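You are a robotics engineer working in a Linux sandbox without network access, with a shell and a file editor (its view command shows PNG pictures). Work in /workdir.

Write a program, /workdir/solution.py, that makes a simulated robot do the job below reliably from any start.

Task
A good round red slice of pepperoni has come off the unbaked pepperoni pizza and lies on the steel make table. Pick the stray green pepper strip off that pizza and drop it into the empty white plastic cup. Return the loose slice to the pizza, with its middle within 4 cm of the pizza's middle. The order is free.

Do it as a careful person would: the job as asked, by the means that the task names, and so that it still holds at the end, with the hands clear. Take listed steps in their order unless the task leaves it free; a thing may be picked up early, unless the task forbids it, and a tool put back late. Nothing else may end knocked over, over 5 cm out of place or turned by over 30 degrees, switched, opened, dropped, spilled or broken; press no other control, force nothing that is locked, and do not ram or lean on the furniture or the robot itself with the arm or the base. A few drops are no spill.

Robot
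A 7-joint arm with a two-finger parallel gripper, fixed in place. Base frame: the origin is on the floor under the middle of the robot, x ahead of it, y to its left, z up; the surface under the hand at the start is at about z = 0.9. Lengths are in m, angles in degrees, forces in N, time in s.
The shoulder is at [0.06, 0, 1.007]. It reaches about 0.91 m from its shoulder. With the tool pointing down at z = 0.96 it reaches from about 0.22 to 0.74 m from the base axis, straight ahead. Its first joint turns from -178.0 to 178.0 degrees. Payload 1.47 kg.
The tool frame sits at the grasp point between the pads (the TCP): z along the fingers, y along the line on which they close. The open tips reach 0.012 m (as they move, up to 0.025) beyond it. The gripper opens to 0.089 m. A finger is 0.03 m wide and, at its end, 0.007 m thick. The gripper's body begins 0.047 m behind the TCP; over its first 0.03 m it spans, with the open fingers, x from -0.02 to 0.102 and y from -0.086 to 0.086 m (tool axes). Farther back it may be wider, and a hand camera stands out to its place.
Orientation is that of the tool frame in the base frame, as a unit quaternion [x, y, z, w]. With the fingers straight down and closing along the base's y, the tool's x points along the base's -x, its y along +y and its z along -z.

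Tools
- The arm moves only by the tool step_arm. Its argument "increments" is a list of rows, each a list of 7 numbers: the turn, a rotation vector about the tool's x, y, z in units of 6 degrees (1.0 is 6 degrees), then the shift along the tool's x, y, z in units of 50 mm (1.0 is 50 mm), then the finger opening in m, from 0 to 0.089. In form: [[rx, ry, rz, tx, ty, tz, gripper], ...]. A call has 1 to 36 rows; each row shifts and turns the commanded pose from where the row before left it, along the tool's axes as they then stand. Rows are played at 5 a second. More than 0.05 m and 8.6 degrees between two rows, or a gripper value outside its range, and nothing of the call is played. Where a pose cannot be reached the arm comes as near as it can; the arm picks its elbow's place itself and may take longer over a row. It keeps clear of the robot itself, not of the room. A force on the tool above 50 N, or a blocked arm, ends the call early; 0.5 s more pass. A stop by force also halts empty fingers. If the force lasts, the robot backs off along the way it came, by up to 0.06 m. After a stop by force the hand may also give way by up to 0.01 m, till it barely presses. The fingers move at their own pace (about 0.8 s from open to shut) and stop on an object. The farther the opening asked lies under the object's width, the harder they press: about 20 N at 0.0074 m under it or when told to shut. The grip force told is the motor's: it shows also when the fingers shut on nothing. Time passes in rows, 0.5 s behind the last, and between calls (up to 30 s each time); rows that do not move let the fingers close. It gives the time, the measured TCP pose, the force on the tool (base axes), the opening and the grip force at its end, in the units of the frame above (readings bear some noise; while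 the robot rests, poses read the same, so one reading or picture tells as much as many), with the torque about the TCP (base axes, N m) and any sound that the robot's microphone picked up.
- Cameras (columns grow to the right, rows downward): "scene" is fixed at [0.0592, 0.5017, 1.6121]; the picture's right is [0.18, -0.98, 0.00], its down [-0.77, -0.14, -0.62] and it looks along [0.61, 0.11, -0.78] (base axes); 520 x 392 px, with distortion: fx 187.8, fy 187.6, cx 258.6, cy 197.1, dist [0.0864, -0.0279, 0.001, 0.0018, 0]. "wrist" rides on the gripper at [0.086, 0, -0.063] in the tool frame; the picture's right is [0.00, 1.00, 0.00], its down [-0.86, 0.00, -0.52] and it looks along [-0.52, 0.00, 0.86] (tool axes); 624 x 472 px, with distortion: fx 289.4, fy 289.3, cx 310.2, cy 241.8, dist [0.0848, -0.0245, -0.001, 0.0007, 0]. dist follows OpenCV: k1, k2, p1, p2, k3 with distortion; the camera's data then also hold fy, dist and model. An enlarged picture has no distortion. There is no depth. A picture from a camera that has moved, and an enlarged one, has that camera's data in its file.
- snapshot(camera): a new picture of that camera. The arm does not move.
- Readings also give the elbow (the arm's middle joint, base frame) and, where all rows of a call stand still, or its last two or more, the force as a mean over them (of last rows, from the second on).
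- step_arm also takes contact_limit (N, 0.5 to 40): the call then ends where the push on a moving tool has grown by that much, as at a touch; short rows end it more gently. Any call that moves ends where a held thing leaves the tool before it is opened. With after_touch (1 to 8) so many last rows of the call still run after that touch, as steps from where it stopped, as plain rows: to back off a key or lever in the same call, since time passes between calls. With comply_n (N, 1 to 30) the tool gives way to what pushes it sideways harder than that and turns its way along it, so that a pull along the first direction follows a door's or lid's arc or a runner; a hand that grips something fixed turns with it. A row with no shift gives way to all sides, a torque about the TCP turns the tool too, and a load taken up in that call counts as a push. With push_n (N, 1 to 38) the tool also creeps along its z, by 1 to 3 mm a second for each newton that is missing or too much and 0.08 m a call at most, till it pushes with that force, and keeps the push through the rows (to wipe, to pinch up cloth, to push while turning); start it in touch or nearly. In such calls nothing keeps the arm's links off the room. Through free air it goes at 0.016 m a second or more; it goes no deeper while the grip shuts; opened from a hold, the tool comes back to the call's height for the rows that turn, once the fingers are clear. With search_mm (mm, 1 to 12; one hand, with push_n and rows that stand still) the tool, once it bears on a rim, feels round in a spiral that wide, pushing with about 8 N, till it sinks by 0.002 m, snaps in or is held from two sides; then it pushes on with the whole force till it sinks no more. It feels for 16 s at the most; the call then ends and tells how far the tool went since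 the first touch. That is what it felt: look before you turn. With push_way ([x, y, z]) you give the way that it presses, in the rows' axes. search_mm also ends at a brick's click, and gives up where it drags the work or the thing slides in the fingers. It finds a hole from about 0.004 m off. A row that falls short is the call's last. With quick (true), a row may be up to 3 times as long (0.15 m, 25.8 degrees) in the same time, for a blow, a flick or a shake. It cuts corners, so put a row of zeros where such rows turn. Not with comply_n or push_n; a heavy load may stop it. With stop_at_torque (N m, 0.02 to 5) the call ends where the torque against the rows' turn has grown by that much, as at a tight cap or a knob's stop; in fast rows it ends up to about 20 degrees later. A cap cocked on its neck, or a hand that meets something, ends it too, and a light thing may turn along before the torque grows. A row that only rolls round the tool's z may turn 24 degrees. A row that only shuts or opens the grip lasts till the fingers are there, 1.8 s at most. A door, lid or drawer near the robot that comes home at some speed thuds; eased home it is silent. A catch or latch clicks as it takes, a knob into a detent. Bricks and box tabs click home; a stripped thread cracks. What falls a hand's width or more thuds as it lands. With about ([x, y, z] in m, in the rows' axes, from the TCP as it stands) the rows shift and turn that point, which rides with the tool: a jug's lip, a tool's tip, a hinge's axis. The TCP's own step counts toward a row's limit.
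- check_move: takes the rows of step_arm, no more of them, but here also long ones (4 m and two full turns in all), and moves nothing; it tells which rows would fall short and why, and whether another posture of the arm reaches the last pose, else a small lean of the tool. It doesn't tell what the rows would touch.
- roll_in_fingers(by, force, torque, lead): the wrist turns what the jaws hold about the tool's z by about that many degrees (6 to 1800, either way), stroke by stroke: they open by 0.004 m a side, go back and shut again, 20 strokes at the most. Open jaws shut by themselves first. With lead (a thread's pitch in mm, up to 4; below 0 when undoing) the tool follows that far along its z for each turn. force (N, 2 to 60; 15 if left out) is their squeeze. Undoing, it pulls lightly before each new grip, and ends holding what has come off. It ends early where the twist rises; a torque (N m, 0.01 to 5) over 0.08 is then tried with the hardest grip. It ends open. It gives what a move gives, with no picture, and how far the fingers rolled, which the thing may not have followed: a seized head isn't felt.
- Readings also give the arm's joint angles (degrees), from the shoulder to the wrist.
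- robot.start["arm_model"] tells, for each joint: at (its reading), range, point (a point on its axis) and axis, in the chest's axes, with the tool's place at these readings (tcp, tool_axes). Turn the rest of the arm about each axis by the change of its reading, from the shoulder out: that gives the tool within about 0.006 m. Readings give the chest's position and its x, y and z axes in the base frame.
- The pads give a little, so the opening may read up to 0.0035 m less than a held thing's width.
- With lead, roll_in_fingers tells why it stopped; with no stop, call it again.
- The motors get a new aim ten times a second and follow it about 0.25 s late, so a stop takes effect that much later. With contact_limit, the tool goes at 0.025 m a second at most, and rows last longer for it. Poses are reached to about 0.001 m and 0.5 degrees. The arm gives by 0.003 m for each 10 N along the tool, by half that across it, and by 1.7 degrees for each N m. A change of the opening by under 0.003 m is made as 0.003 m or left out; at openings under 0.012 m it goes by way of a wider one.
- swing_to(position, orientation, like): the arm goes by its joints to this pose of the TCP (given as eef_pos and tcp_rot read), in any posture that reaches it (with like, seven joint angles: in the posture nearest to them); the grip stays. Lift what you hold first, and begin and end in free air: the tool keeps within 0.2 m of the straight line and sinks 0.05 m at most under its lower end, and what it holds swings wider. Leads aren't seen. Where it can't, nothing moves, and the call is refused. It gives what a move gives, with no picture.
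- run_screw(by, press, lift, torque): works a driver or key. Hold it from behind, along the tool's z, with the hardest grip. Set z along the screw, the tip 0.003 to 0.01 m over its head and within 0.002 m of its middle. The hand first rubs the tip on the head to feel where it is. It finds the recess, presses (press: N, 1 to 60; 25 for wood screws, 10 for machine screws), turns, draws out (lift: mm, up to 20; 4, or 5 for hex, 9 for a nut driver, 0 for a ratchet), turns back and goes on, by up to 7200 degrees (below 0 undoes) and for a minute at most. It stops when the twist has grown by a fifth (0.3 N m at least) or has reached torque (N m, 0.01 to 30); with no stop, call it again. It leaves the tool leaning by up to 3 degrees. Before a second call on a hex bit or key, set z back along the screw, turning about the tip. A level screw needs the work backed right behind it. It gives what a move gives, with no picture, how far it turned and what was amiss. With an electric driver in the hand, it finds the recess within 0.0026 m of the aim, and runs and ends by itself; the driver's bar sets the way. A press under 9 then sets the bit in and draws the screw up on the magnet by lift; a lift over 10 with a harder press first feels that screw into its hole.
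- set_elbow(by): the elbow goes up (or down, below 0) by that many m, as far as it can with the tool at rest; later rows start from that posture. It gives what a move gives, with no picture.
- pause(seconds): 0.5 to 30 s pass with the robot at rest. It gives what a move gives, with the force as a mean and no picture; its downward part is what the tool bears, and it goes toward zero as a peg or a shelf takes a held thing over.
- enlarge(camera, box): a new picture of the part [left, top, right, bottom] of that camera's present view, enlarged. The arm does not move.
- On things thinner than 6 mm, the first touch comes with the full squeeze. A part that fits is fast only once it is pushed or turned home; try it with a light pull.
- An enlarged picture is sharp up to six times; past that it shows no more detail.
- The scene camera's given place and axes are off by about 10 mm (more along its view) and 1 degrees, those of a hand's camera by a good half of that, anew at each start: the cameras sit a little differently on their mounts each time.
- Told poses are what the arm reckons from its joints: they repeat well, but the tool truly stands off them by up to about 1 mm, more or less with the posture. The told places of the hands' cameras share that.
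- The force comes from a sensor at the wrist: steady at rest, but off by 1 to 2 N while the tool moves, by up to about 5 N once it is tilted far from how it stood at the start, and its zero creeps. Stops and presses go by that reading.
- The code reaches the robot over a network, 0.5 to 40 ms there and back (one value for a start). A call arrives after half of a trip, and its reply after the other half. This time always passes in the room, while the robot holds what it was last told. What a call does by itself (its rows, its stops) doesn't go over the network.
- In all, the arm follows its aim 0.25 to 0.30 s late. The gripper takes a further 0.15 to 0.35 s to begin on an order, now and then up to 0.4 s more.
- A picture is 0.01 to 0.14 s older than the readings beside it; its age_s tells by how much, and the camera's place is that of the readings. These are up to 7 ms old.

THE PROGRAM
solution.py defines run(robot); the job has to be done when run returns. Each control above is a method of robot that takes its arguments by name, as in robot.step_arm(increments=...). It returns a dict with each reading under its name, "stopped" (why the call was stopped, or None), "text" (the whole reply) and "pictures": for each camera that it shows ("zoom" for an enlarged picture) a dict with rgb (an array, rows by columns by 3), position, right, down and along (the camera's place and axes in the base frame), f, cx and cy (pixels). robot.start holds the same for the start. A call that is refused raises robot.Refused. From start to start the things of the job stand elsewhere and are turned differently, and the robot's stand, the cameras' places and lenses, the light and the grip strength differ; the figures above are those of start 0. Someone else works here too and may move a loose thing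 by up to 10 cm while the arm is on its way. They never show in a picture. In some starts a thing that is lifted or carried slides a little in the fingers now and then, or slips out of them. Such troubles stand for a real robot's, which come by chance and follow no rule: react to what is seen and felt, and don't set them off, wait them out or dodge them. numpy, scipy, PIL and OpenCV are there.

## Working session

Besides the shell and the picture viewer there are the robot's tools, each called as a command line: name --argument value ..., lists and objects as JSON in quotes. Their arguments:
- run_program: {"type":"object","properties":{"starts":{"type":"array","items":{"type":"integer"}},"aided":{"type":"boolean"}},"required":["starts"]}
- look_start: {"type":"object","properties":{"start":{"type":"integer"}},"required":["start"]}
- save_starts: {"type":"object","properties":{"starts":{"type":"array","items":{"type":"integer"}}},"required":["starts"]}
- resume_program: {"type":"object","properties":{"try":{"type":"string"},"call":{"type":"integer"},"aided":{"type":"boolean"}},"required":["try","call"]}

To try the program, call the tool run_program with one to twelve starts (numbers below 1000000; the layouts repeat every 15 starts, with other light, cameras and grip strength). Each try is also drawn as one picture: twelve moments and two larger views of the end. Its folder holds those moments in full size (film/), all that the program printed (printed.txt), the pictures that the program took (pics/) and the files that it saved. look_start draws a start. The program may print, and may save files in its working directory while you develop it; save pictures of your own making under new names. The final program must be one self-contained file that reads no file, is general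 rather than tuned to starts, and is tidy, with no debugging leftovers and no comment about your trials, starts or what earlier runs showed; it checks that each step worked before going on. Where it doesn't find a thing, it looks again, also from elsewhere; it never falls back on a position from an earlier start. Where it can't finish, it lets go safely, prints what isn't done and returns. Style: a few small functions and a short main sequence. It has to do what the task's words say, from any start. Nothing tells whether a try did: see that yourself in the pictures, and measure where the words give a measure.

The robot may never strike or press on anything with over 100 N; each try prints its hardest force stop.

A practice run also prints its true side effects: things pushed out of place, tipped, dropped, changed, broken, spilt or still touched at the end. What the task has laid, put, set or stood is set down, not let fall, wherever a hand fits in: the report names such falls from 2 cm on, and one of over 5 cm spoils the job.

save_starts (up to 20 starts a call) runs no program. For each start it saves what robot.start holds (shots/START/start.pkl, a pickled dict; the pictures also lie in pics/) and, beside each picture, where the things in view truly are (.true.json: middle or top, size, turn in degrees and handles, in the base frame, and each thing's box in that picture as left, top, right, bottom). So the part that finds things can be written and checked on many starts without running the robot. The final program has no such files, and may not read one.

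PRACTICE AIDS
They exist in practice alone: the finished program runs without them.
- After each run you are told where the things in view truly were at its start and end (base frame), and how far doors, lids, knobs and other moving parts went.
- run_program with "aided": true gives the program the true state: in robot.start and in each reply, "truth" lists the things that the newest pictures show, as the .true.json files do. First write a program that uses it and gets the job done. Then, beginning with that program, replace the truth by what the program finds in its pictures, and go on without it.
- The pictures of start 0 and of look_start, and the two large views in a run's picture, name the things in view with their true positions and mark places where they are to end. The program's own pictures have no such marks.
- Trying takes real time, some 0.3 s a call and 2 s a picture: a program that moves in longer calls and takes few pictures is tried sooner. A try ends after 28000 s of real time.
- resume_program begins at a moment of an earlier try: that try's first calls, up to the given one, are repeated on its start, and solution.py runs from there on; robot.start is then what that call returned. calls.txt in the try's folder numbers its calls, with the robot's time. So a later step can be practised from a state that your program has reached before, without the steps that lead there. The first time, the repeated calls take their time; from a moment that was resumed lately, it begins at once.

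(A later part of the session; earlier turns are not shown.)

View /workdir/ov_s0.png

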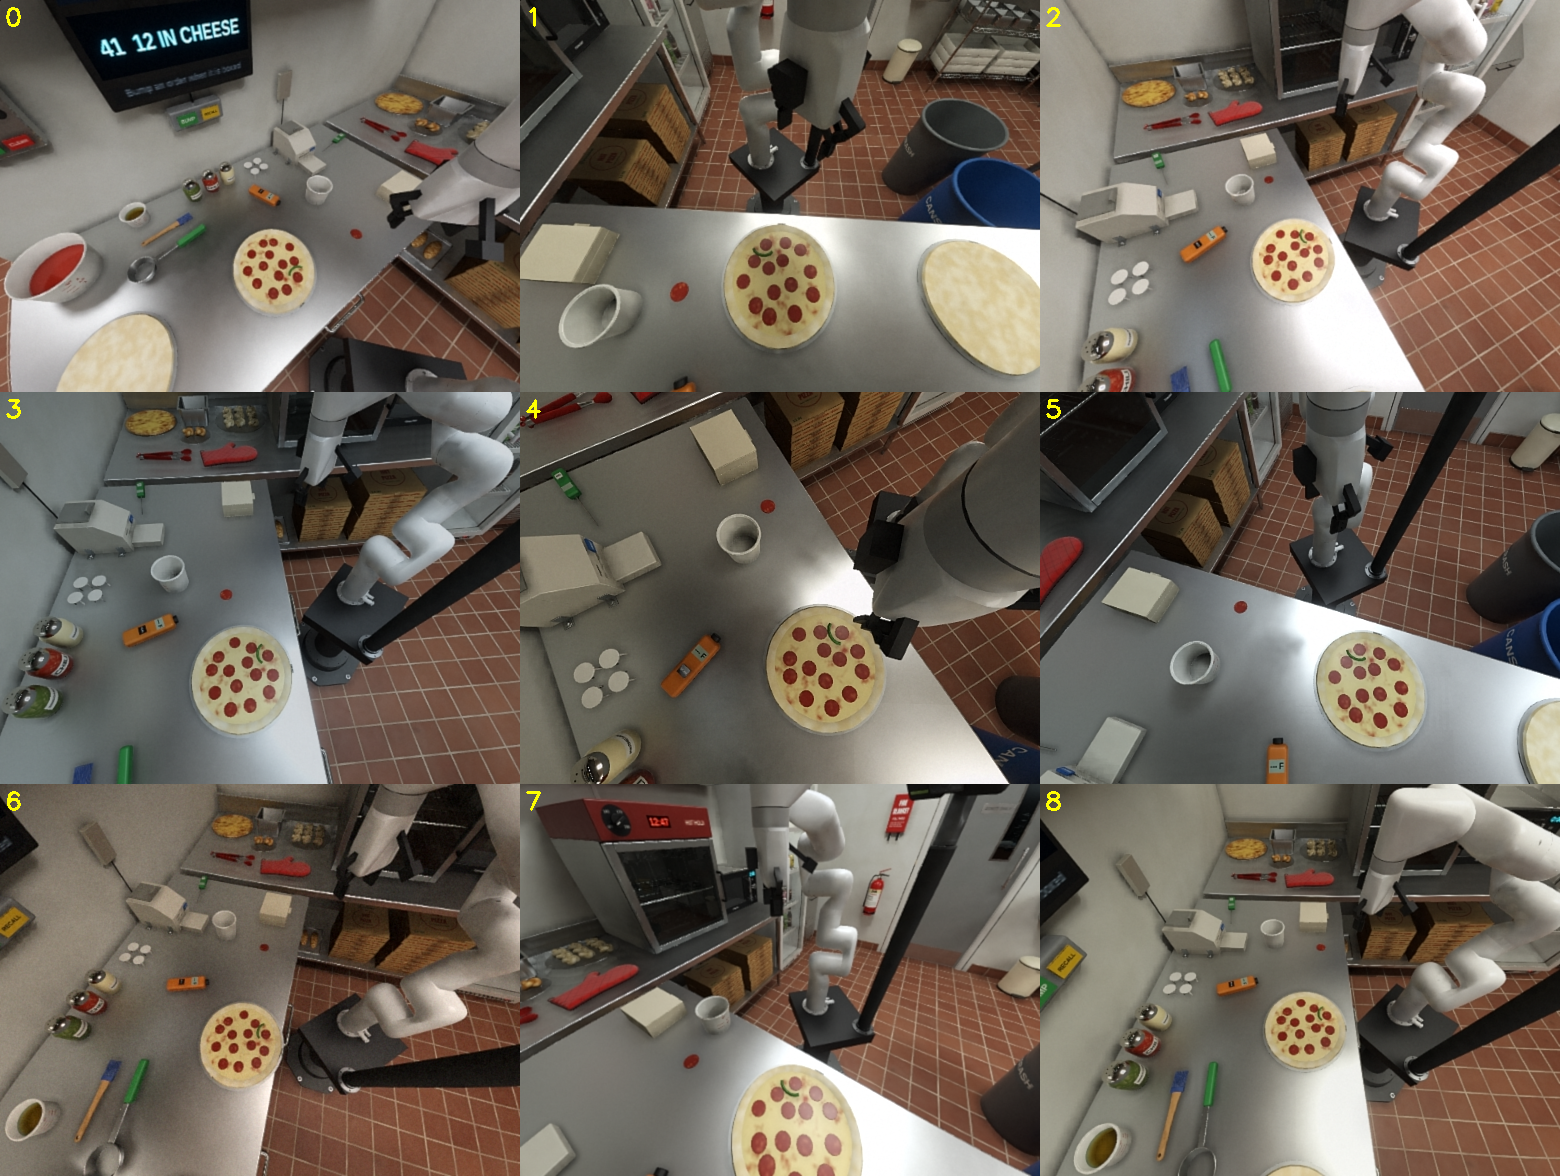

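View /workdir/ov_s1.png

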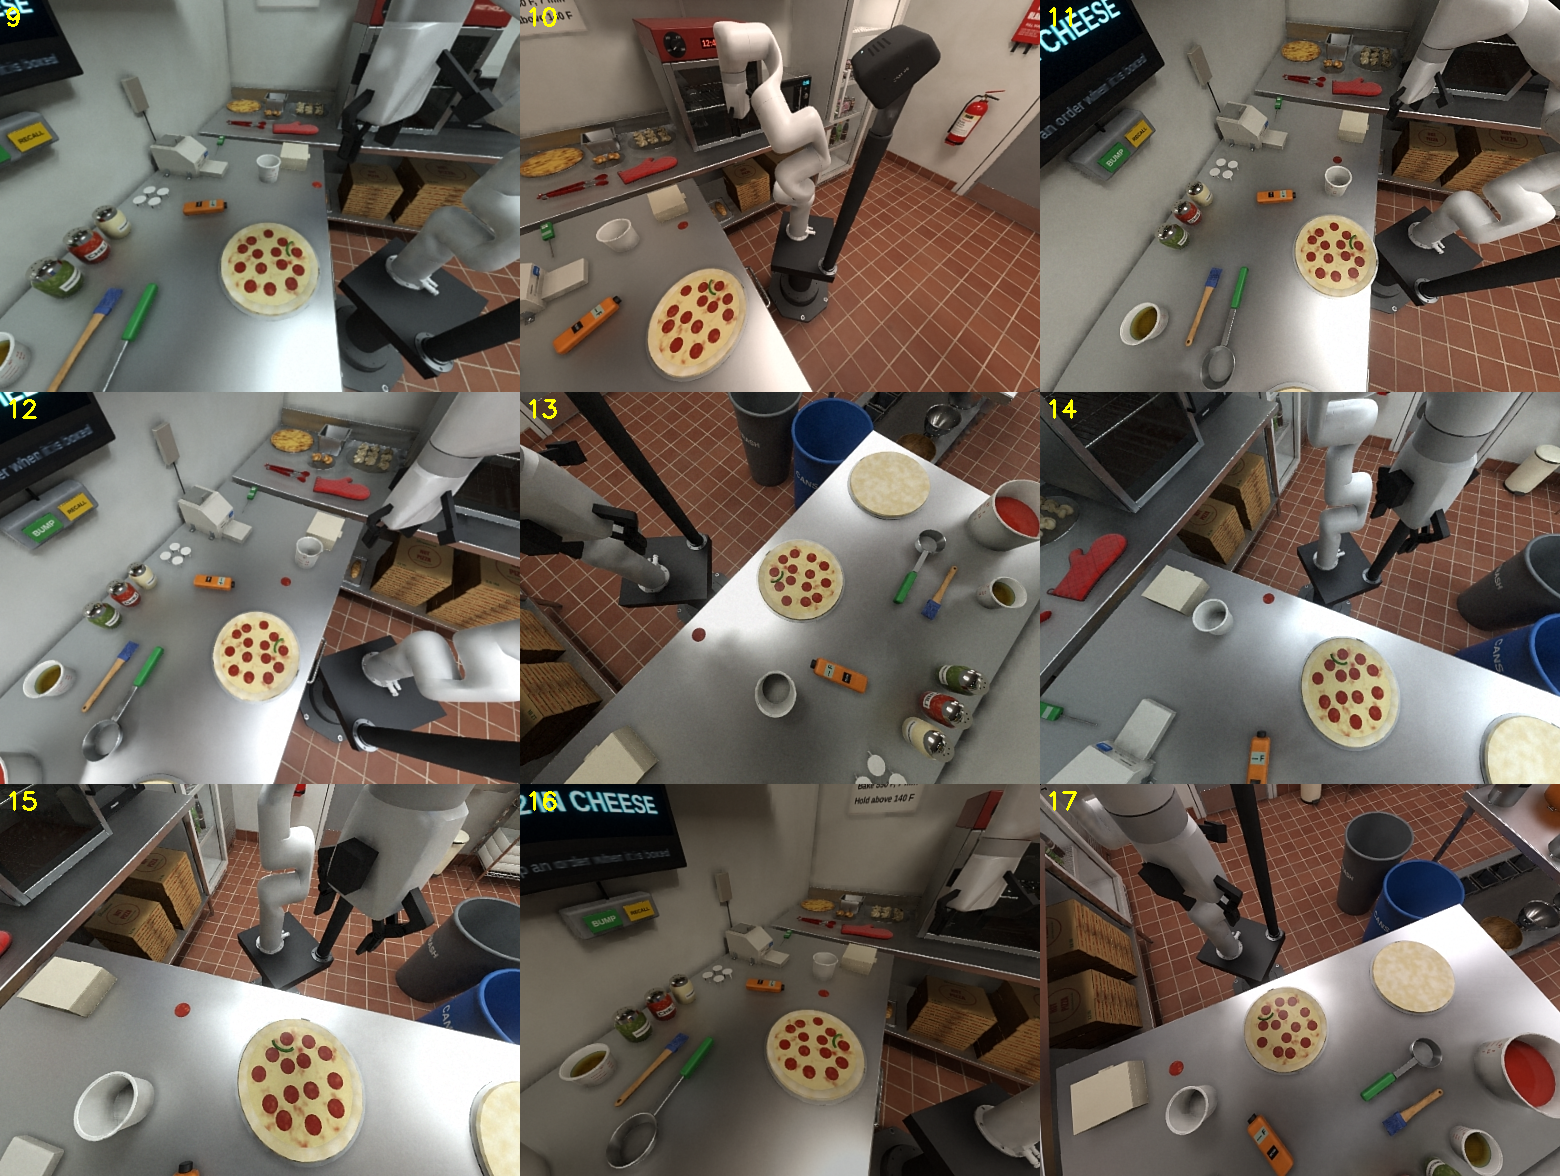

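View /workdir/ov_w0.png

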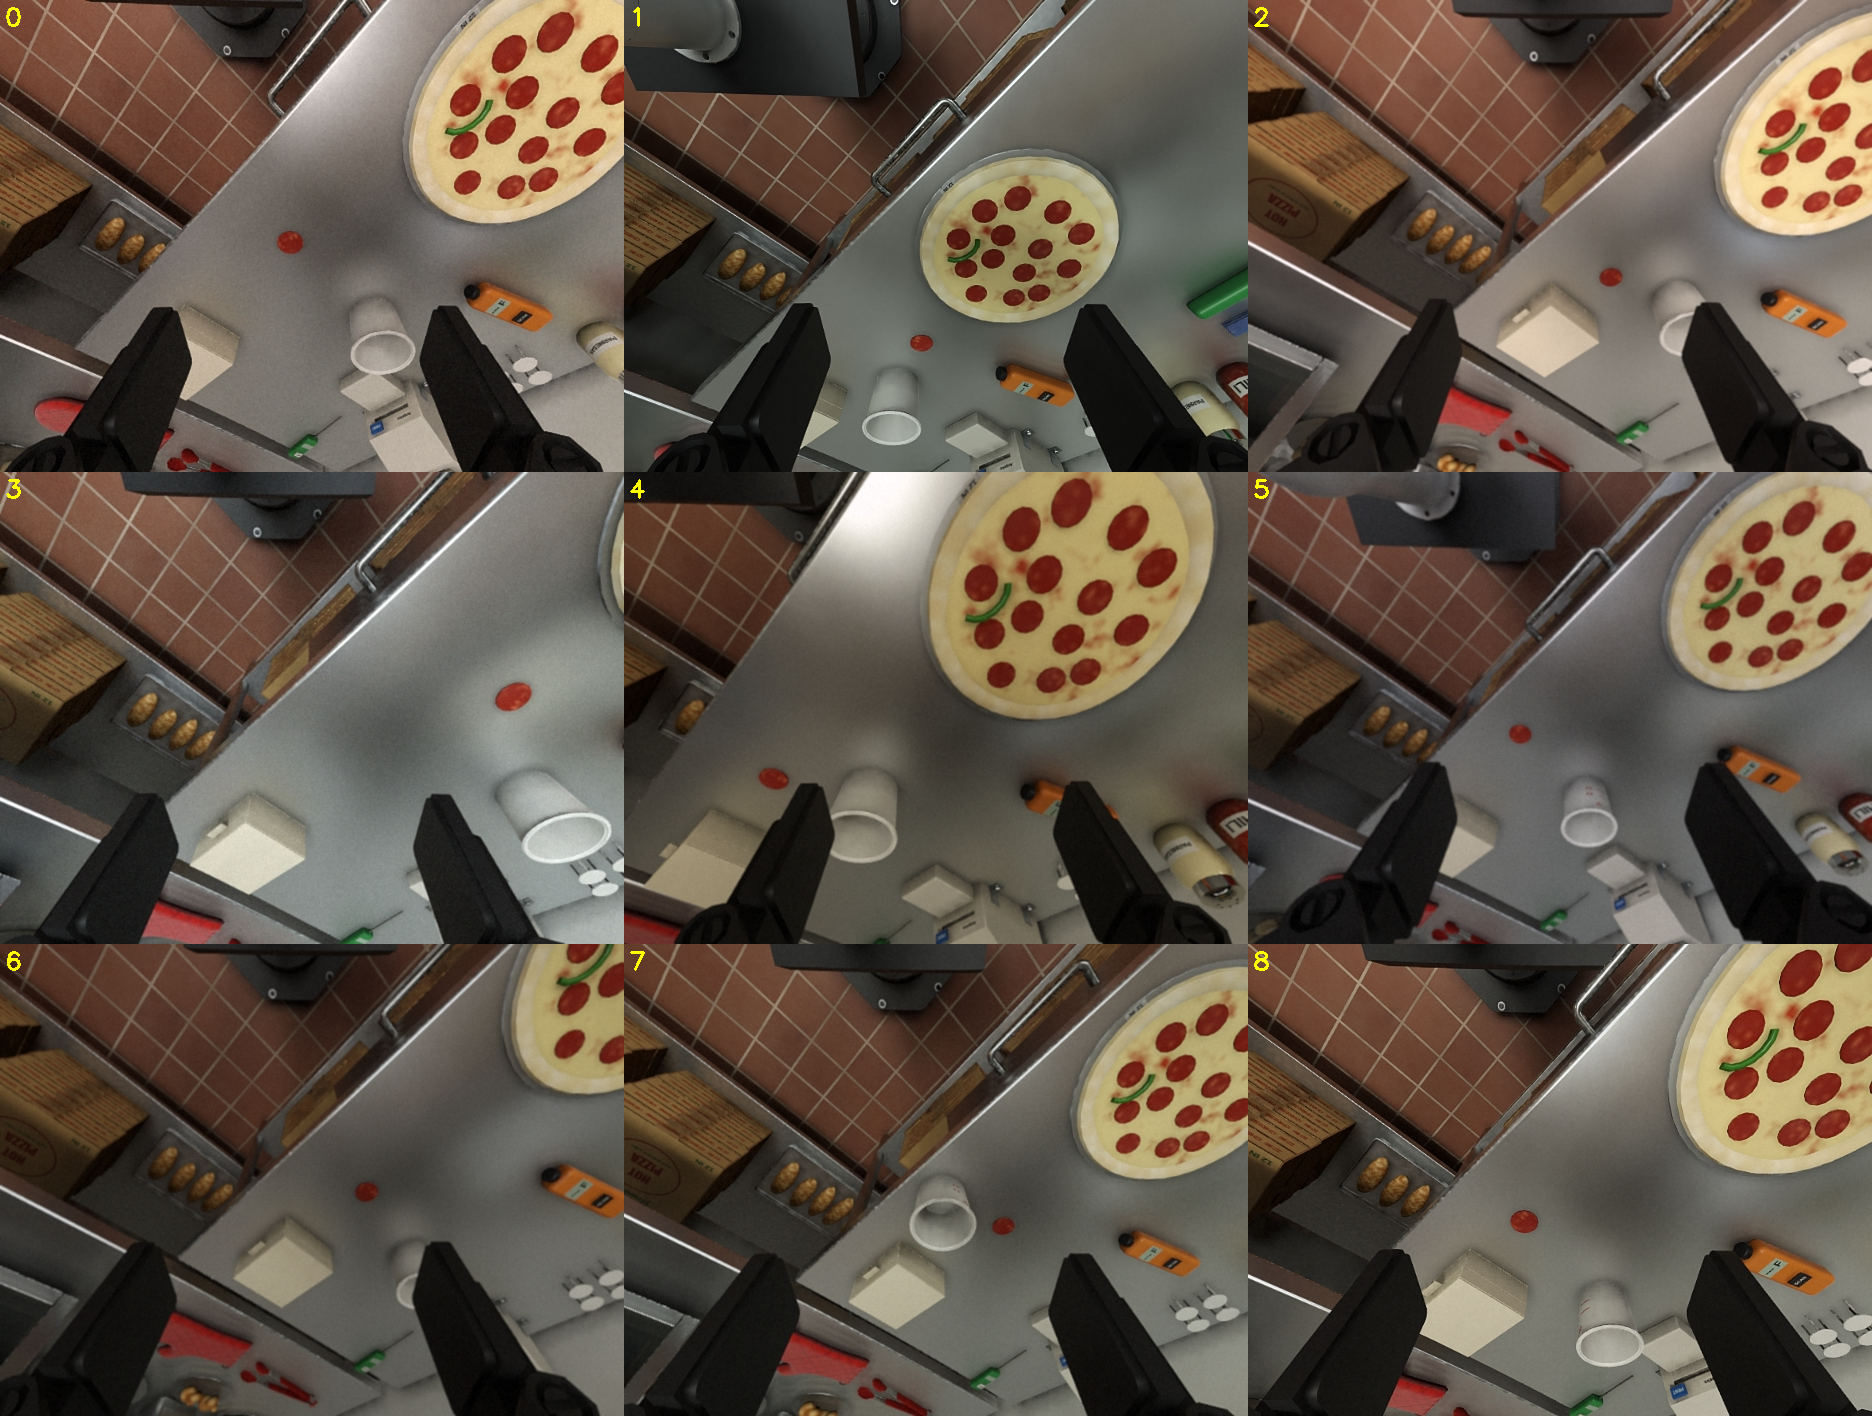

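```bash
cd /workdir; cat > cm.py <<'E'
import pickle, json, numpy as np
from scipy.spatial.transform import Rotation as Rot
np.set_printoptions(precision=4,suppress=True)
for s in range(20):
    d=pickle.load(open(f'shots/{s}/start.pkl','rb'))
    R=Rot.from_quat(d['tcp_rot']).as_matrix();p=np.array(d['eef_pos']);w=d['pictures']['wrist']
    print(s,R.T@(w['position']-p),R.T@w['along'],R.T@w['right'],w['f'],w['cx'],w['cy'],w['dist'][:2],d['chest position'],d['arm_model']['point'][0], d['finger_gap'])
E
python3 cm.py
cat > solution.py <<'E'
import numpy as np
from scipy.spatial.transform import Rotation as Rot
np.set_printoptions(precision=4,suppress=True)
class Arm:
    def __init__(s,robot):
        s.r=robot; s.last=robot.start; s.gap=0.089
    @property
    def p(s): return np.array(s.last['eef_pos'])
    @property
    def R(s): return Rot.from_quat(s.last['tcp_rot'])
    def rows(s,p,R,gap,step=0.04,turn=8):
        p0,R0=s.p,s.R
        rv=(R0.inv()*R).as_rotvec()
        n=max(1,int(np.ceil(max(np.linalg.norm(p-p0)/step,np.degrees(np.linalg.norm(rv))/turn))))
        rows=[]
        for i in range(n):
            Ri=R0*Rot.from_rotvec(rv*i/n)
            rows.append([*(np.degrees(rv)/n/6),*(Ri.inv().apply((p-p0)/n)/0.05),gap])
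        return [[float(v) for v in r] for r in rows]
    def go(s,p,R,gap=None,step=0.04,**k):
        if gap is not None: s.gap=gap
        s.last=s.r.step_arm(increments=s.rows(np.array(p),R,s.gap,step),**k)
        l=s.last
        print('go',np.array(p),'->',l['eef_pos'],'t',l['clock'],'F',l['force'],'gap',l['finger_gap'],l['gripper_force'],l['stopped'],l['joint angles'])
        return l
def down(psi): return Rot.from_euler('z',psi,degrees=True)*Rot.from_quat([0,1,0,0])
def run(robot):
    a=Arm(robot)
    print(robot.start['truth'])
    T={t['name']:t for t in (robot.start['truth']['things'] if isinstance(robot.start['truth'],dict) else robot.start['truth'])}
    sl=np.array(T['pepperoni slice']['centre'])
    R=down(-40)
    q=sl[:2]+[-0.06,0.08]
    l=a.go([*q,1.0],R)
    print(l['text']); print(l.keys(), l['pictures'].keys())
    for g in (0.089,0.07,0.06,0.05,0.04,0.03,0.02,0.01,0.0):
        a.go([*q,0.935],R,g)
        a.go([*q,0.935],R,g)
        l=a.go([*q,0.90],R,g,step=0.002,contact_limit=3)
        if g==0.05: print(l['text'])
        l=robot.pause(seconds=0.5);a.last=l
        print('TOUCH',g,l['finger_gap'],l['eef_pos'],l['force'])
        a.go([*q,0.935],R,g)
    print(l['text'])
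    print(robot.check_move(increments=a.rows(np.array([0.75,0.32,1.0]),R,0.0))['text'])
    print(robot.check_move(increments=a.rows(np.array([0.75,0.32,1.0]),R,0.0)))
E
```

```text
0 [ 0.086  -0.0004 -0.0633] [-0.5184  0.001   0.8551] [-0.0004  1.     -0.0012] 289.4 310.2 241.8 [ 0.0848 -0.0245] [0.0001, 0.0001, 1.007] [0.06, 0.0, 0.0] 0.0887
1 [ 0.0858  0.0006 -0.0635] [-0.5164 -0.0002  0.8563] [0.0003 1.     0.0004] 289.4 310.2 241.8 [ 0.0848 -0.0245] [0.0001, 0.0001, 1.0069] [0.06, 0.0, 0.0] 0.0887
2 [ 0.0861  0.0006 -0.0631] [-0.5184 -0.0032  0.8551] [-0.0024  1.      0.0023] 289.4 310.2 241.8 [ 0.0848 -0.0245] [-0.0002, 0.0001, 1.0071] [0.06, 0.0, 0.0] 0.089
3 [ 0.087   0.0006 -0.0633] [-0.5167  0.0002  0.8563] [-0.0004  1.     -0.0004] 289.4 310.2 241.8 [ 0.0848 -0.0245] [0.0, 0.0001, 1.0071] [0.06, 0.0, 0.0] 0.0887
4 [ 0.0861 -0.0008 -0.0632] [-0.5184 -0.0011  0.8552] [-0.0022  1.      0.    ] 289.4 310.2 241.8 [ 0.0848 -0.0245] [0.0, 0.0, 1.0071] [0.06, 0.0, 0.0] 0.0888
5 [ 0.0854 -0.     -0.0638] [-0.5174  0.0007  0.8557] [0.0019 1.     0.0003] 289.4 310.2 241.8 [ 0.0848 -0.0245] [-0.0, -0.0001, 1.0069] [0.06, 0.0, 0.0] 0.0889
6 [ 0.0868  0.0001 -0.0636] [-0.5155  0.0005  0.8569] [-0.      1.     -0.0006] 289.4 310.2 241.8 [ 0.0848 -0.0245] [-0.0003, 0.0001, 1.0071] [0.06, 0.0, 0.0] 0.0887
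7 [ 0.0872  0.     -0.0635] [-0.5178 -0.0009  0.8555] [-0.0004  1.      0.0008] 289.4 310.2 241.8 [ 0.0848 -0.0245] [-0.0001, -0.0001, 1.0069] [0.06, 0.0, 0.0] 0.0889
8 [ 0.0855  0.0004 -0.0635] [-0.5167 -0.0006  0.8561] [-0.0012  1.      0.    ] 289.4 310.2 241.8 [ 0.0848 -0.0245] [0.0001, -0.0, 1.0068] [0.06, 0.0, 0.0] 0.089
9 [ 0.086   0.0008 -0.0636] [-0.5183  0.0011  0.8551] [ 0.0012  1.     -0.0006] 289.4 310.2 241.8 [ 0.0848 -0.0245] [-0.0002, 0.0, 1.007] [0.06, 0.0, 0.0] 0.0888
10 [ 0.0864 -0.0005 -0.0632] [-0.5174  0.0006  0.8558] [ 0.001   1.     -0.0001] 289.4 310.2 241.8 [ 0.0848 -0.0245] [0.0001, -0.0001, 1.0071] [0.06, 0.0, 0.0] 0.0888
11 [ 0.0863 -0.0006 -0.0634] [-0.518  -0.0007  0.8554] [0.0008 1.     0.0012] 289.4 310.2 241.8 [ 0.0848 -0.0245] [-0.0, 0.0002, 1.0072] [0.06, 0.0, 0.0] 0.0888
12 [ 0.0858  0.0003 -0.0632] [-0.5167 -0.0006  0.8562] [-0.0004  1.      0.0004] 289.4 310.2 241.8 [ 0.0848 -0.0245] [-0.0001, -0.0, 1.0069] [0.06, 0.0, 0.0] 0.0889
13 [ 0.0869  0.0003 -0.0634] [-0.5183  0.      0.8552] [0.0006 1.     0.0003] 289.4 310.2 241.8 [ 0.0848 -0.0245] [0.0, 0.0, 1.0069] [0.06, 0.0, 0.0] 0.0888
14 [ 0.0863 -0.0007 -0.0635] [-0.517   0.0008  0.856 ] [-0.0003  1.     -0.0012] 289.4 310.2 241.8 [ 0.0848 -0.0245] [-0.0001, 0.0001, 1.0069] [0.06, 0.0, 0.0] 0.0888
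15 [ 0.086   0.0005 -0.0634] [-0.5158 -0.0007  0.8567] [-0.0022  1.     -0.0005] 289.4 310.2 241.8 [ 0.0848 -0.0245] [0.0001, -0.0, 1.0071] [0.06, 0.0, 0.0] 0.0887
16 [ 0.0869  0.0003 -0.0636] [-0.5152  0.0012  0.857 ] [ 0.0014  1.     -0.0005] 289.4 310.2 241.8 [ 0.0848 -0.0245] [-0.0, -0.0001, 1.007] [0.06, 0.0, 0.0] 0.0887
17 [ 0.0865 -0.0005 -0.0634] [-0.5175 -0.0005  0.8557] [-0.0003  1.      0.0004] 289.4 310.2 241.8 [ 0.0848 -0.0245] [0.0001, 0.0, 1.0068] [0.06, 0.0, 0.0] 0.0888
18 [ 0.0858  0.0007 -0.0635] [-0.5162 -0.0012  0.8564] [-0.0009  1.      0.0009] 289.4 310.2 241.8 [ 0.0848 -0.0245] [0.0002, 0.0002, 1.0069] [0.06, 0.0, 0.0] 0.0887
19 [ 0.0863 -0.0008 -0.0635] [-0.5168  0.001   0.8561] [-0.0001  1.     -0.0012] 289.4 310.2 241.8 [ 0.0848 -0.0245] [0.0001, -0.0, 1.007] [0.06, 0.0, 0.0] 0.0887
```

run_program --starts '[0]' --aided true

```text
start 0: the program ran to its end; ended at 58 s after 48 calls; force stops 0; side effects: none; picture: runs/002_start0/film.png
truly, at the start (base frame, m): green pepper strip middle [0.301, 0.428, 0.916], turned -51.0 degrees; cheese cup middle [0.653, 0.349, 0.945], turned 40.0 degrees; pepperoni slice middle [0.488, 0.194, 0.901], turned 86.0 degrees; unbaked pepperoni pizza middle [0.305, 0.503, 0.909], turned 20.0 degrees; pizza screen middle [0.305, 0.503, 0.902], turned -45.0 degrees
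truly, at the end (base frame, m): green pepper strip middle [0.301, 0.428, 0.916], turned -51.0 degrees; cheese cup middle [0.653, 0.349, 0.945], turned 40.0 degrees; pepperoni slice middle [0.488, 0.194, 0.901], turned 86.0 degrees; unbaked pepperoni pizza middle [0.305, 0.503, 0.909], turned 20.0 degrees; make table right drawer middle [0.361, 0.361, 0.764], slid to 0.0 (shut 0.0, open 0.343); pizza screen middle [0.305, 0.503, 0.902], turned -45.0 degrees; infrared thermometer middle [0.614, 0.581, 0.916], turned 155.0 degrees; infrared thermometer button middle [0.623, 0.6, 0.935], slid to -0.0 (shut 0.0, open 0.002); takeaway wing box lid middle [0.72, -0.015, 0.958], turned to -0.0 degrees (shut 0.0, open 150.0); takeaway wing box middle [0.721, -0.014, 0.92], turned -45.0 degrees
truly, parts that move: make table right drawer slides from 0 (shut) to 343 (open) mm: 0 at the start, 0 to 0 on the way, 0 at the end; infrared thermometer button slides from 0 (shut) to 2 (open) mm: -0 at the start, -0 to -0 on the way, -0 at the end; takeaway wing box lid turns from 0 (shut) to 150 (open) degrees: -0 at the start, -0 to -0 on the way, -0 at the end
-103.7]
elbow: [0.1051, 0.033, 1.2992]
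chest position: [0.0001, 0.0001, 1.007]
chest axes: [[1.0, 0.0, 0.0], [0.0, 1.0, 0.0], [0.0, 0.0, 1.0]]
would fall short: row 7, 8, 9 (row 7: the arm is stretched; short by 0.006 m and 0.0 degrees; no clear posture reaches the last pose from here; it does with the tool turned by [3.0, -30.0, 0.0] degrees about the base axes)
{'stopped': None, 'text': 'would fall short: row 7, 8, 9 (row 7: the arm is stretched; short by 0.006 m and 0.0 degrees; no clear posture reaches the last pose from here; it does with the tool turned by [3.0, -30.0, 0.0] degrees about the base axes)', 'would fall short': 'row 7, 8, 9 (row 7: the arm is stretched; short by 0.006 m and 0.0 degrees; no clear posture reaches the last pose from here; it does with the tool turned by [3.0, -30.0, 0.0] degrees about the base axes)', 'truth': [{'name': 'green pepper strip', 'centre': [0.301, 0.428, 0.916], 'size': [0.058, 0.017, 0.008], 'yaw': -51.0, 'tilt': 0, 'foot_top_z': [0.912, 0.92]}, {'name': 'cheese cup', 'centre': [0.653, 0.349, 0.945], 'size': [0.1, 0.1, 0.09], 'yaw': 40.0, 'tilt': 0, 'foot_top_z': [0.9, 0.99]}, {'name': 'pepperoni slice', 'centre': [0.488, 0.194, 0.901], 'size': [0.044, 0.044, 0.003], 'yaw': 86.0, 'tilt': 0, 'foot_top_z': [0.9, 0.903]}, {'name': 'unbaked pepperoni pizza', 'centre': [0.305, 0.503, 0.909], 'size': [0.286, 0.286, 0.011], 'yaw': 20.0, 'tilt': 0, 'foot_top_z': [0.904, 0.915]}, {'name': 'make table right drawer', 'centre': [0.361, 0.361, 0.764], 'handles': [[0.222, 0.222, 0.785]], 'moves': 'slides', 'axis': [-0.71, -0.71, 0.0], 'now': 0.0, 'shut_open': [0.0, 0.343]}, {'name': 'pizza screen', 'centre': [0.305, 0.503, 0.902], 'size': [0.305, 0.305, 0.004], 'yaw': -45.0, 'tilt': 0, 'foot_top_z': [0.9, 0.904]}, {'name': 'infrared thermometer', 'centre': [0.614, 0.581, 0.916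], 'size': [0.05, 0.162, 0.032], 'yaw': 155.0, 'tilt': 0, 'foot_top_z': [0.9, 0.932]}, {'name': 'infrared thermometer button', 'centre': [0.623, 0.6, 0.935], 'handles': [[0.623, 0.6, 0.936]], 'moves': 'slides', 'axis': [0.0, 0.0, -1.0], 'now': -0.0, 'shut_open': [0.0, 0.002]}, {'name': 'takeaway wing box lid', 'centre': [0.72, -0.015, 0.958], 'handles': [[0.67, -0.065, 0.941]], 'moves': 'turns', 'axis': [-0.71, 0.71, 0.0], 'pivot': [0.767, 0.032, 0.939], 'now': -0.0, 'shut_open': [0.0, 150.0]}, {'name': 'takeaway wing box', 'centre': [0.721, -0.014, 0.92], 'size': [0.15, 0.13, 0.04], 'yaw': -45.0, 'tilt': 0, 'foot_top_z': [0.9, 0.94]}], 'pictures': {}}
```

```bash
cd /workdir; ls runs/002_start0 runs/002_start0/pics | head -30; tail -n +2 runs/002_start0/printed.txt | cut -c1-260 | grep -v "^go" | head -80; grep "^go" runs/002_start0/printed.txt | head -14 | cut -c1-250
```

```text
runs/002_start0:
calls.txt
film
film.png
pics
printed.txt
solution.py

runs/002_start0/pics:
000_scene.json
000_scene.png
000_wrist.json
000_wrist.png
clock: 2.0
eef_pos: [0.4286, 0.2736, 1.0007]
tcp_rot: [0.344, 0.939, -0.001, 0.002]
force: [0.2, 0.3, 0.6]
moment: [-0.03, 0.03, -0.01]
finger_gap: 0.0887
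gripper_force: 0.1
joint angles: [38.0, -3.2, -1.3, 115.0, -0.3, 68.1, -102.9]
elbow: [0.0892, 0.0211, 1.3021]
joints allow a turn about the tool's z of: [270.0, -70.0]
chest position: [0.0001, 0.0001, 1.007]
chest axes: [[1.0, 0.0, 0.0], [0.0, 1.0, 0.0], [0.0, 0.0, 1.0]]
dict_keys(['stopped', 'text', 'clock', 'eef_pos', 'tcp_rot', 'force', 'moment', 'finger_gap', 'gripper_force', 'joint angles', 'elbow', "joints allow a turn about the tool's z of", 'chest position', 'chest axes', 'truth', 'pictures']) dict_keys([])
TOUCH 0.089 0.0887 [0.4285, 0.2733, 0.9125] [-0.2, 0.3, 0.6]
TOUCH 0.07 0.0699 [0.428, 0.2737, 0.9192] [0.2, 0.2, 0.2]
TOUCH 0.06 0.06 [0.4279, 0.2743, 0.9214] [0.1, 0.4, 0.7]
clock: 26.1
eef_pos: [0.4278, 0.2735, 0.9231]
tcp_rot: [0.34, 0.94, 0.0, 0.0]
force: [0.1, 0.1, 0.6]
moment: [0.01, 0.03, 0.0]
finger_gap: 0.0499
gripper_force: 0.1
joint angles: [36.8, 0.7, -0.1, 123.7, 0.0, 55.6, -103.5]
elbow: [0.1049, 0.0329, 1.2989]
joints allow a turn about the tool's z of: [270.0, -70.0]
chest position: [0.0001, 0.0001, 1.007]
chest axes: [[1.0, 0.0, 0.0], [0.0, 1.0, 0.0], [0.0, 0.0, 1.0]]
stopped in row 8: the force on the tool changed by as much as was asked; the commanded pose now lies on the row's line, as far along as the tool got
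TOUCH 0.05 0.0499 [0.4278, 0.2735, 0.9231] [0.1, 0.1, 0.1]
TOUCH 0.04 0.04 [0.4275, 0.2738, 0.9244] [0.1, 0.1, 0.2]
TOUCH 0.03 0.0299 [0.4284, 0.2736, 0.925] [-0.1, -0.2, 0.3]
TOUCH 0.02 0.02 [0.4284, 0.2744, 0.9254] [0.0, -0.1, 0.4]
TOUCH 0.01 0.0099 [0.428, 0.2738, 0.9254] [-0.1, 0.1, 0.2]
TOUCH 0.0 0.0 [0.4282, 0.2737, 0.9244] [0.0, 0.1, 0.3]
clock: 57.3
eef_pos: [0.4282, 0.2737, 0.9244]
tcp_rot: [0.339, 0.941, -0.001, 0.0]
force: [0.0, 0.1, 0.3]
mean force: [-0.06, 0.07, 0.47]
moment: [-0.03, 0.0, -0.01]
finger_gap: 0.0
gripper_force: 16.4
joint angles: [36.0, 0.7, 0.7, 123.5, -0.1, 55.9, -103.7]
elbow: [0.1051, 0.033, 1.2992]
chest position: [0.0001, 0.0001, 1.007]
chest axes: [[1.0, 0.0, 0.0], [0.0, 1.0, 0.0], [0.0, 0.0, 1.0]]
would fall short: row 7, 8, 9 (row 7: the arm is stretched; short by 0.006 m and 0.0 degrees; no clear posture reaches the last pose from here; it does with the tool turned by [3.0, -30.0, 0.0] degrees about the base axes)
{'stopped': None, 'text': 'would fall short: row 7, 8, 9 (row 7: the arm is stretched; short by 0.006 m and 0.0 degrees; no clear posture reaches the last pose from here; it does with the tool turned by [3.0, -30.0, 0.0] degrees about the base axes)', 'would f
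go [0.428 0.274 1.   ] -> [0.4286, 0.2736, 1.0007] t 2.0 F [0.2, 0.3, 0.6] gap 0.0887 0.1 None [38.0, -3.2, -1.3, 115.0, -0.3, 68.1, -102.9]
go [0.428 0.274 0.935] -> [0.4286, 0.2744, 0.9346] t 3.0 F [-0.1, 0.2, 0.2] gap 0.0887 0.1 None [37.6, 0.1, -1.0, 122.4, 0.3, 57.6, -103.8]
go [0.428 0.274 0.935] -> [0.427, 0.2744, 0.9345] t 3.8 F [0.1, 0.1, -0.1] gap 0.0887 0.0 None [37.6, -0.2, -1.0, 122.7, 0.2, 57.4, -103.2]
go [0.428 0.274 0.9  ] -> [0.4284, 0.2732, 0.9125] t 7.1 F [-0.4, 0.2, 0.9] gap 0.0887 0.1 stopped in row 14: the force on the tool changed by as much as was asked; the commanded pose now lies on the row's line, as far along as the tool got [37.4, 1.
go [0.428 0.274 0.935] -> [0.4274, 0.2738, 0.9346] t 8.9 F [0.0, 0.0, -0.1] gap 0.0887 0.0 None [37.3, -0.2, -0.6, 122.7, 0.0, 57.5, -103.2]
go [0.428 0.274 0.935] -> [0.4278, 0.2747, 0.9352] t 10.3 F [0.1, 0.1, 0.1] gap 0.0699 0.1 None [37.4, -0.1, -0.6, 122.5, 0.0, 57.5, -103.7]
go [0.428 0.274 0.935] -> [0.4291, 0.2737, 0.9353] t 11.1 F [0.0, 0.1, 0.0] gap 0.0699 0.2 None [37.3, 0.0, -0.7, 122.4, 0.0, 57.5, -103.4]
go [0.428 0.274 0.9  ] -> [0.4281, 0.2738, 0.9193] t 13.5 F [0.1, 0.0, 0.3] gap 0.0699 0.1 stopped in row 10: the force on the tool changed by as much as was asked; the commanded pose now lies on the row's line, as far along as the tool got [37.2, 1.
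go [0.428 0.274 0.935] -> [0.4278, 0.274, 0.9347] t 15.3 F [0.1, 0.3, -0.1] gap 0.0699 0.1 None [37.1, 0.1, -0.4, 122.3, -0.1, 57.8, -103.1]
go [0.428 0.274 0.935] -> [0.4283, 0.2739, 0.9351] t 16.7 F [0.1, 0.2, 0.1] gap 0.06 0.0 None [37.2, -0.2, -0.3, 122.7, -0.4, 57.3, -103.4]
go [0.428 0.274 0.935] -> [0.428, 0.274, 0.9352] t 17.5 F [0.1, 0.1, 0.0] gap 0.06 0.1 None [37.0, 0.0, -0.5, 122.5, 0.4, 57.6, -103.6]
go [0.428 0.274 0.9  ] -> [0.428, 0.2743, 0.9214] t 19.8 F [0.2, 0.4, 1.0] gap 0.06 0.1 stopped in row 9: the force on the tool changed by as much as was asked; the commanded pose now lies on the row's line, as far along as the tool got [36.9, 0.9, -
go [0.428 0.274 0.935] -> [0.4274, 0.2738, 0.9346] t 21.7 F [-0.1, 0.0, -0.1] gap 0.06 0.0 None [37.0, 0.0, -0.2, 122.4, -0.1, 57.8, -103.1]
go [0.428 0.274 0.935] -> [0.4286, 0.2747, 0.9358] t 23.2 F [0.3, 0.0, 0.1] gap 0.0499 0.0 None [36.9, 0.0, -0.2, 122.3, -0.1, 57.7, -103.4]
```

View /workdir/runs/002_start0/film.png

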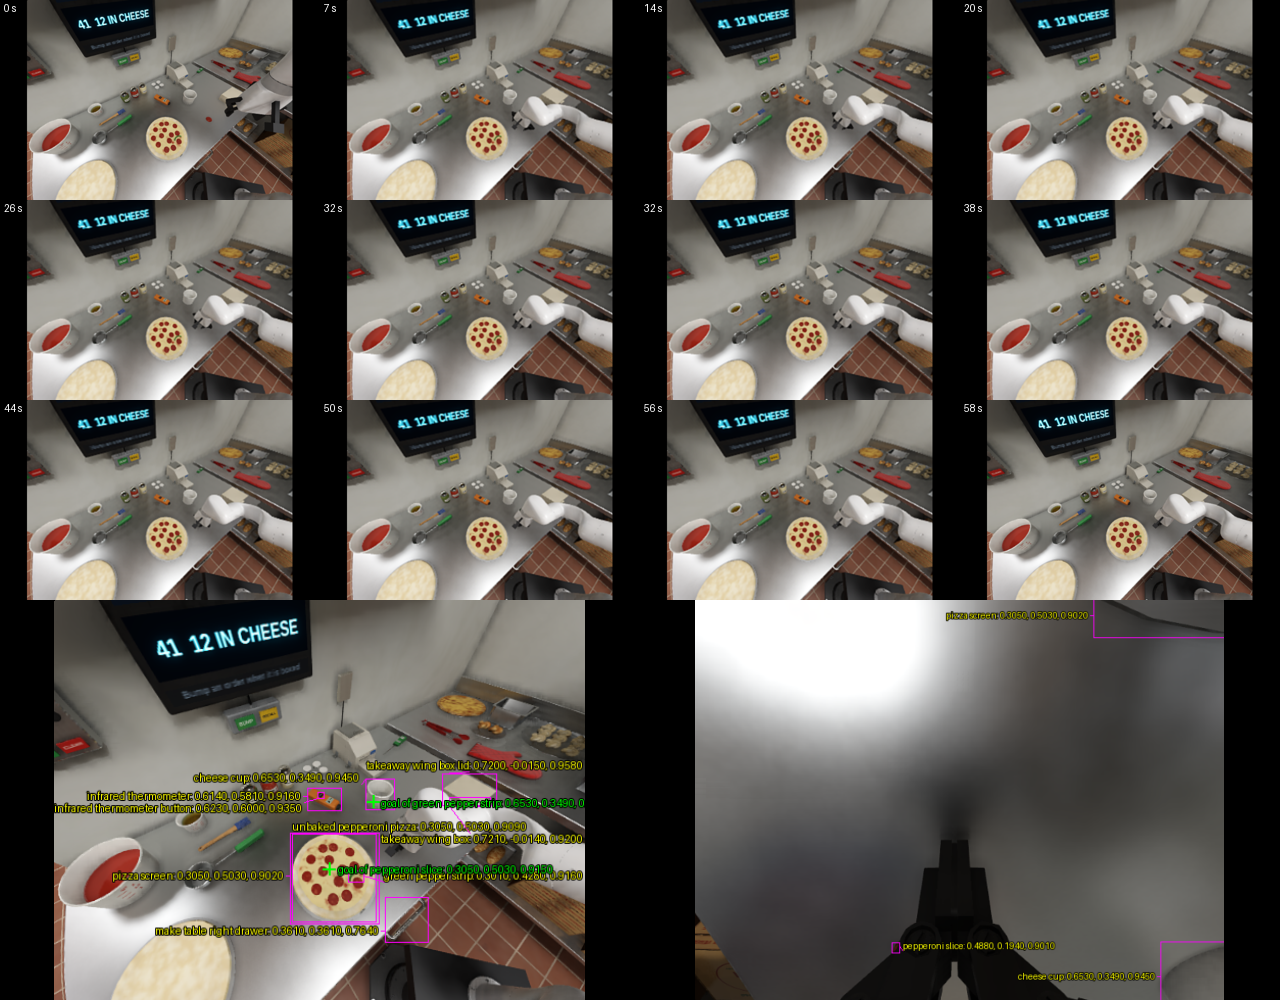

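```bash
cd /workdir; cat > solution.py <<'E'
import json
import numpy as np
from scipy.spatial.transform import Rotation as Rot
np.set_printoptions(precision=4,suppress=True)
TABLE_Z=0.9
def tip_reach(gap):
    return float(np.interp(gap,[0.02,0.03,0.04,0.05,0.06,0.07,0.089],[0.0254,0.025,0.0243,0.0231,0.0214,0.0192,0.0125]))
def wrap(a): return (a+180)%360-180
class Hand:
    def __init__(s,robot):
        s.robot,s.now=robot,robot.start
        s.shoulder=np.array(robot.start['chest position'])+robot.start['arm_model']['point'][0]
        s.gap=0.089; s.twist=s.now['joint angles'][6]; s.sync(); s.log=[]
    def azimuth(s,p): return np.degrees(np.arctan2(p[1]-s.shoulder[1],p[0]-s.shoulder[0]))
    def frame(s,p,twist,lean): return Rot.from_euler('ZYXZ'[:3],[s.azimuth(p),-lean,180],degrees=True)*Rot.from_euler('z',twist,degrees=True)
    def sync(s):
        s.pos,s.rot=np.array(s.now['eef_pos']),Rot.from_quat(s.now['tcp_rot'])
        z=Rot.from_euler('z',-s.azimuth(s.pos),degrees=True).apply(s.rot.apply([0,0,1]))
        s.lean=np.degrees(np.arctan2(z[0],-z[2]))
        t=np.degrees((s.frame(s.pos,0,s.lean).inv()*s.rot).as_rotvec()[2])
        s.twist+=wrap(t-s.twist)
    def lean_for(s,p):
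        d,h=np.hypot(*(p[:2]-s.shoulder[:2])),p[2]-s.shoulder[2]
        for t in np.radians(np.arange(0,61)):
            if np.hypot(d-0.247*np.sin(t)-0.076*np.cos(t),h+0.247*np.cos(t)-0.076*np.sin(t))<0.62: break
        return np.degrees(t)
    def go(s,p,twist=None,lean=None,gap=None,step=0.035,**k):
        p=np.array(p,float)
        twist=s.twist if twist is None else twist
        lean=s.lean_for(p) if lean is None else lean
        if gap is not None: s.gap=gap
        a=np.array([*s.pos,s.twist,s.lean]);b=np.array([*p,twist,lean])
        turn=np.hypot(abs(twist-s.twist-wrap(s.azimuth(p)-s.azimuth(s.pos))),abs(lean-s.lean))
        n=int(np.ceil(max(np.linalg.norm(p-s.pos)/step,turn/6,1)))
        rows=[]
        for q in np.linspace(a,b,n+1)[1:]:
            R=s.frame(q[:3],q[3],q[4])
            rows.append([*((s.rot.inv()*R).as_rotvec(degrees=True)/6).tolist(),*(s.rot.inv().apply(q[:3]-s.pos)/0.05).tolist(),s.gap])
            s.pos,s.rot=q[:3],R
        s.twist,s.lean=twist,lean
        for i in range(0,n,36):
            s.now=l=s.robot.step_arm(increments=rows[i:i+36],**k)
            if l['stopped']: s.sync(); break
        print('go',p,round(twist),round(lean),'->',l['eef_pos'],'t',l['clock'],'F',l['force'],'gap',l['finger_gap'],l['gripper_force'],(l['stopped'] or '')[:90],l['joint angles'])
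        return l['stopped']
    def snap(s,tag,cam='wrist'):
        r=s.robot.snapshot(camera=cam)
        s.T={t['name']:t for t in r['truth']}|{k:v for k,v in getattr(s,'T',{}).items() if k not in [t['name'] for t in r['truth']]}
        s.log.append(dict(tag=tag,cam=cam,pos=s.now['eef_pos'],rot=s.now['tcp_rot'],gap=s.now['finger_gap'],truth=r['truth']))
        json.dump(s.log,open('log.json','w'))
        print(tag,[(k[:8],s.T[k]['centre'],s.T[k].get('tilt')) for k in ('green pepper strip','pepperoni slice','cheese cup','unbaked pepperoni pizza') if k in s.T], list(r.keys()) if len(s.log)==1 else '')
    def c(s,n): return np.array(s.T[n]['centre'])
    def over(s,xy,z):
        d=np.array(xy[:2])-s.shoulder[:2]; d/=np.linalg.norm(d)
        s.go([*(np.array(xy[:2])-0.03*d),z],0,31)
def run(robot):
    h=Hand(robot); h.T={t['name']:t for t in robot.start['truth']}
    ST,SL,CUP,PZ='green pepper strip','pepperoni slice','cheese cup','unbaked pepperoni pizza'
    h.over(h.c(PZ),1.10); h.snap('pizza')
    h.over(h.c(CUP),1.10); h.snap('cup')
    st=h.c(ST); tw=min((wrap(h.azimuth(st)-h.T[ST]['yaw']+k) for k in (0,180)),key=abs)
    h.go([*st[:2],1.08],tw,0,0.089); h.go([*st[:2],0.99],tw,0,0.089); h.snap('strip_hover')
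    st=h.c(ST)
    h.go([*st[:2],0.955],tw,0,0.036); h.snap('strip_low')
    st=h.c(ST)
    h.go([*st[:2],0.942],tw,0)
    h.go([*st[:2],0.93],tw,0,step=0.0005,contact_limit=2)
    h.go(h.pos+[0,0,0.0015],tw,0)
    h.go(h.pos,tw,0,0.0)
    h.go(h.pos+[0,0,0.02],tw,0,step=0.01); h.snap('strip_held')
    h.go(h.pos*[1,1,0]+[0,0,1.06],tw,0)
    for i in range(2):
        c=h.c(CUP); L=h.lean_for(np.array([*c[:2],1.055]))
        ax=h.frame(c,0,L).apply([0,0,1])
        h.go(np.array([*c[:2],1.03])-0.025*ax,0,L); h.snap('cup_hover')
    h.go(np.array([*c[:2],0.99-np.interp(L,[0,30],[0.04,0.015])])-0.025*ax,0,L,step=0.01,contact_limit=3); h.snap('cup_in');h.snap('cup_in','scene')
    h.go(h.pos,0,L,0.025)
    h.go(np.array([*c[:2],1.03])-0.025*ax,0,L)
    h.over(h.c(CUP),1.08); h.go(h.pos,0,31,0.089); h.snap('cup_after')
    sl=h.c(SL); d=sl-h.c(CUP); tw=np.clip(wrap(h.azimuth(sl)-np.degrees(np.arctan2(d[1],d[0]))),-150,150)
    h.go([*sl[:2],1.08],tw,0);h.go([*sl[:2],0.99],tw,0); h.snap('slice_hover')
    sl=h.c(SL)
    h.go([*sl[:2],0.94],tw,0,0.06); h.snap('slice_low')
    sl=h.c(SL)
    h.go([*sl[:2],0.927],tw,0)
    h.go([*sl[:2],0.91],tw,0,step=0.001,contact_limit=2)
    h.go(h.pos+[0,0,0.002],tw,0)
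    h.go(h.pos,tw,0,0.036)
    h.go(h.pos+[0,0,0.03],tw,0,step=0.01); h.snap('slice_held')
    h.go(h.pos*[1,1,0]+[0,0,1.04],tw,0)
    pz=h.c(PZ)
    h.go([*pz[:2],1.04],tw,0); h.go([*pz[:2],0.96],tw,0); h.snap('slice_over')
    h.go([*pz[:2],0.942],tw,0)
    h.go([*pz[:2],0.93],tw,0,step=0.0005,contact_limit=2)
    h.go(h.pos+[0,0,0.001],tw,0)
    h.go(h.pos,tw,0,0.06)
    h.go(h.pos+[0,0,0.06],tw,0,step=0.02); h.snap('placed')
    h.go(h.pos,tw,0,0.089)
    h.over(h.c(PZ),1.10); h.snap('end')
E
```

```text
(no output)
```

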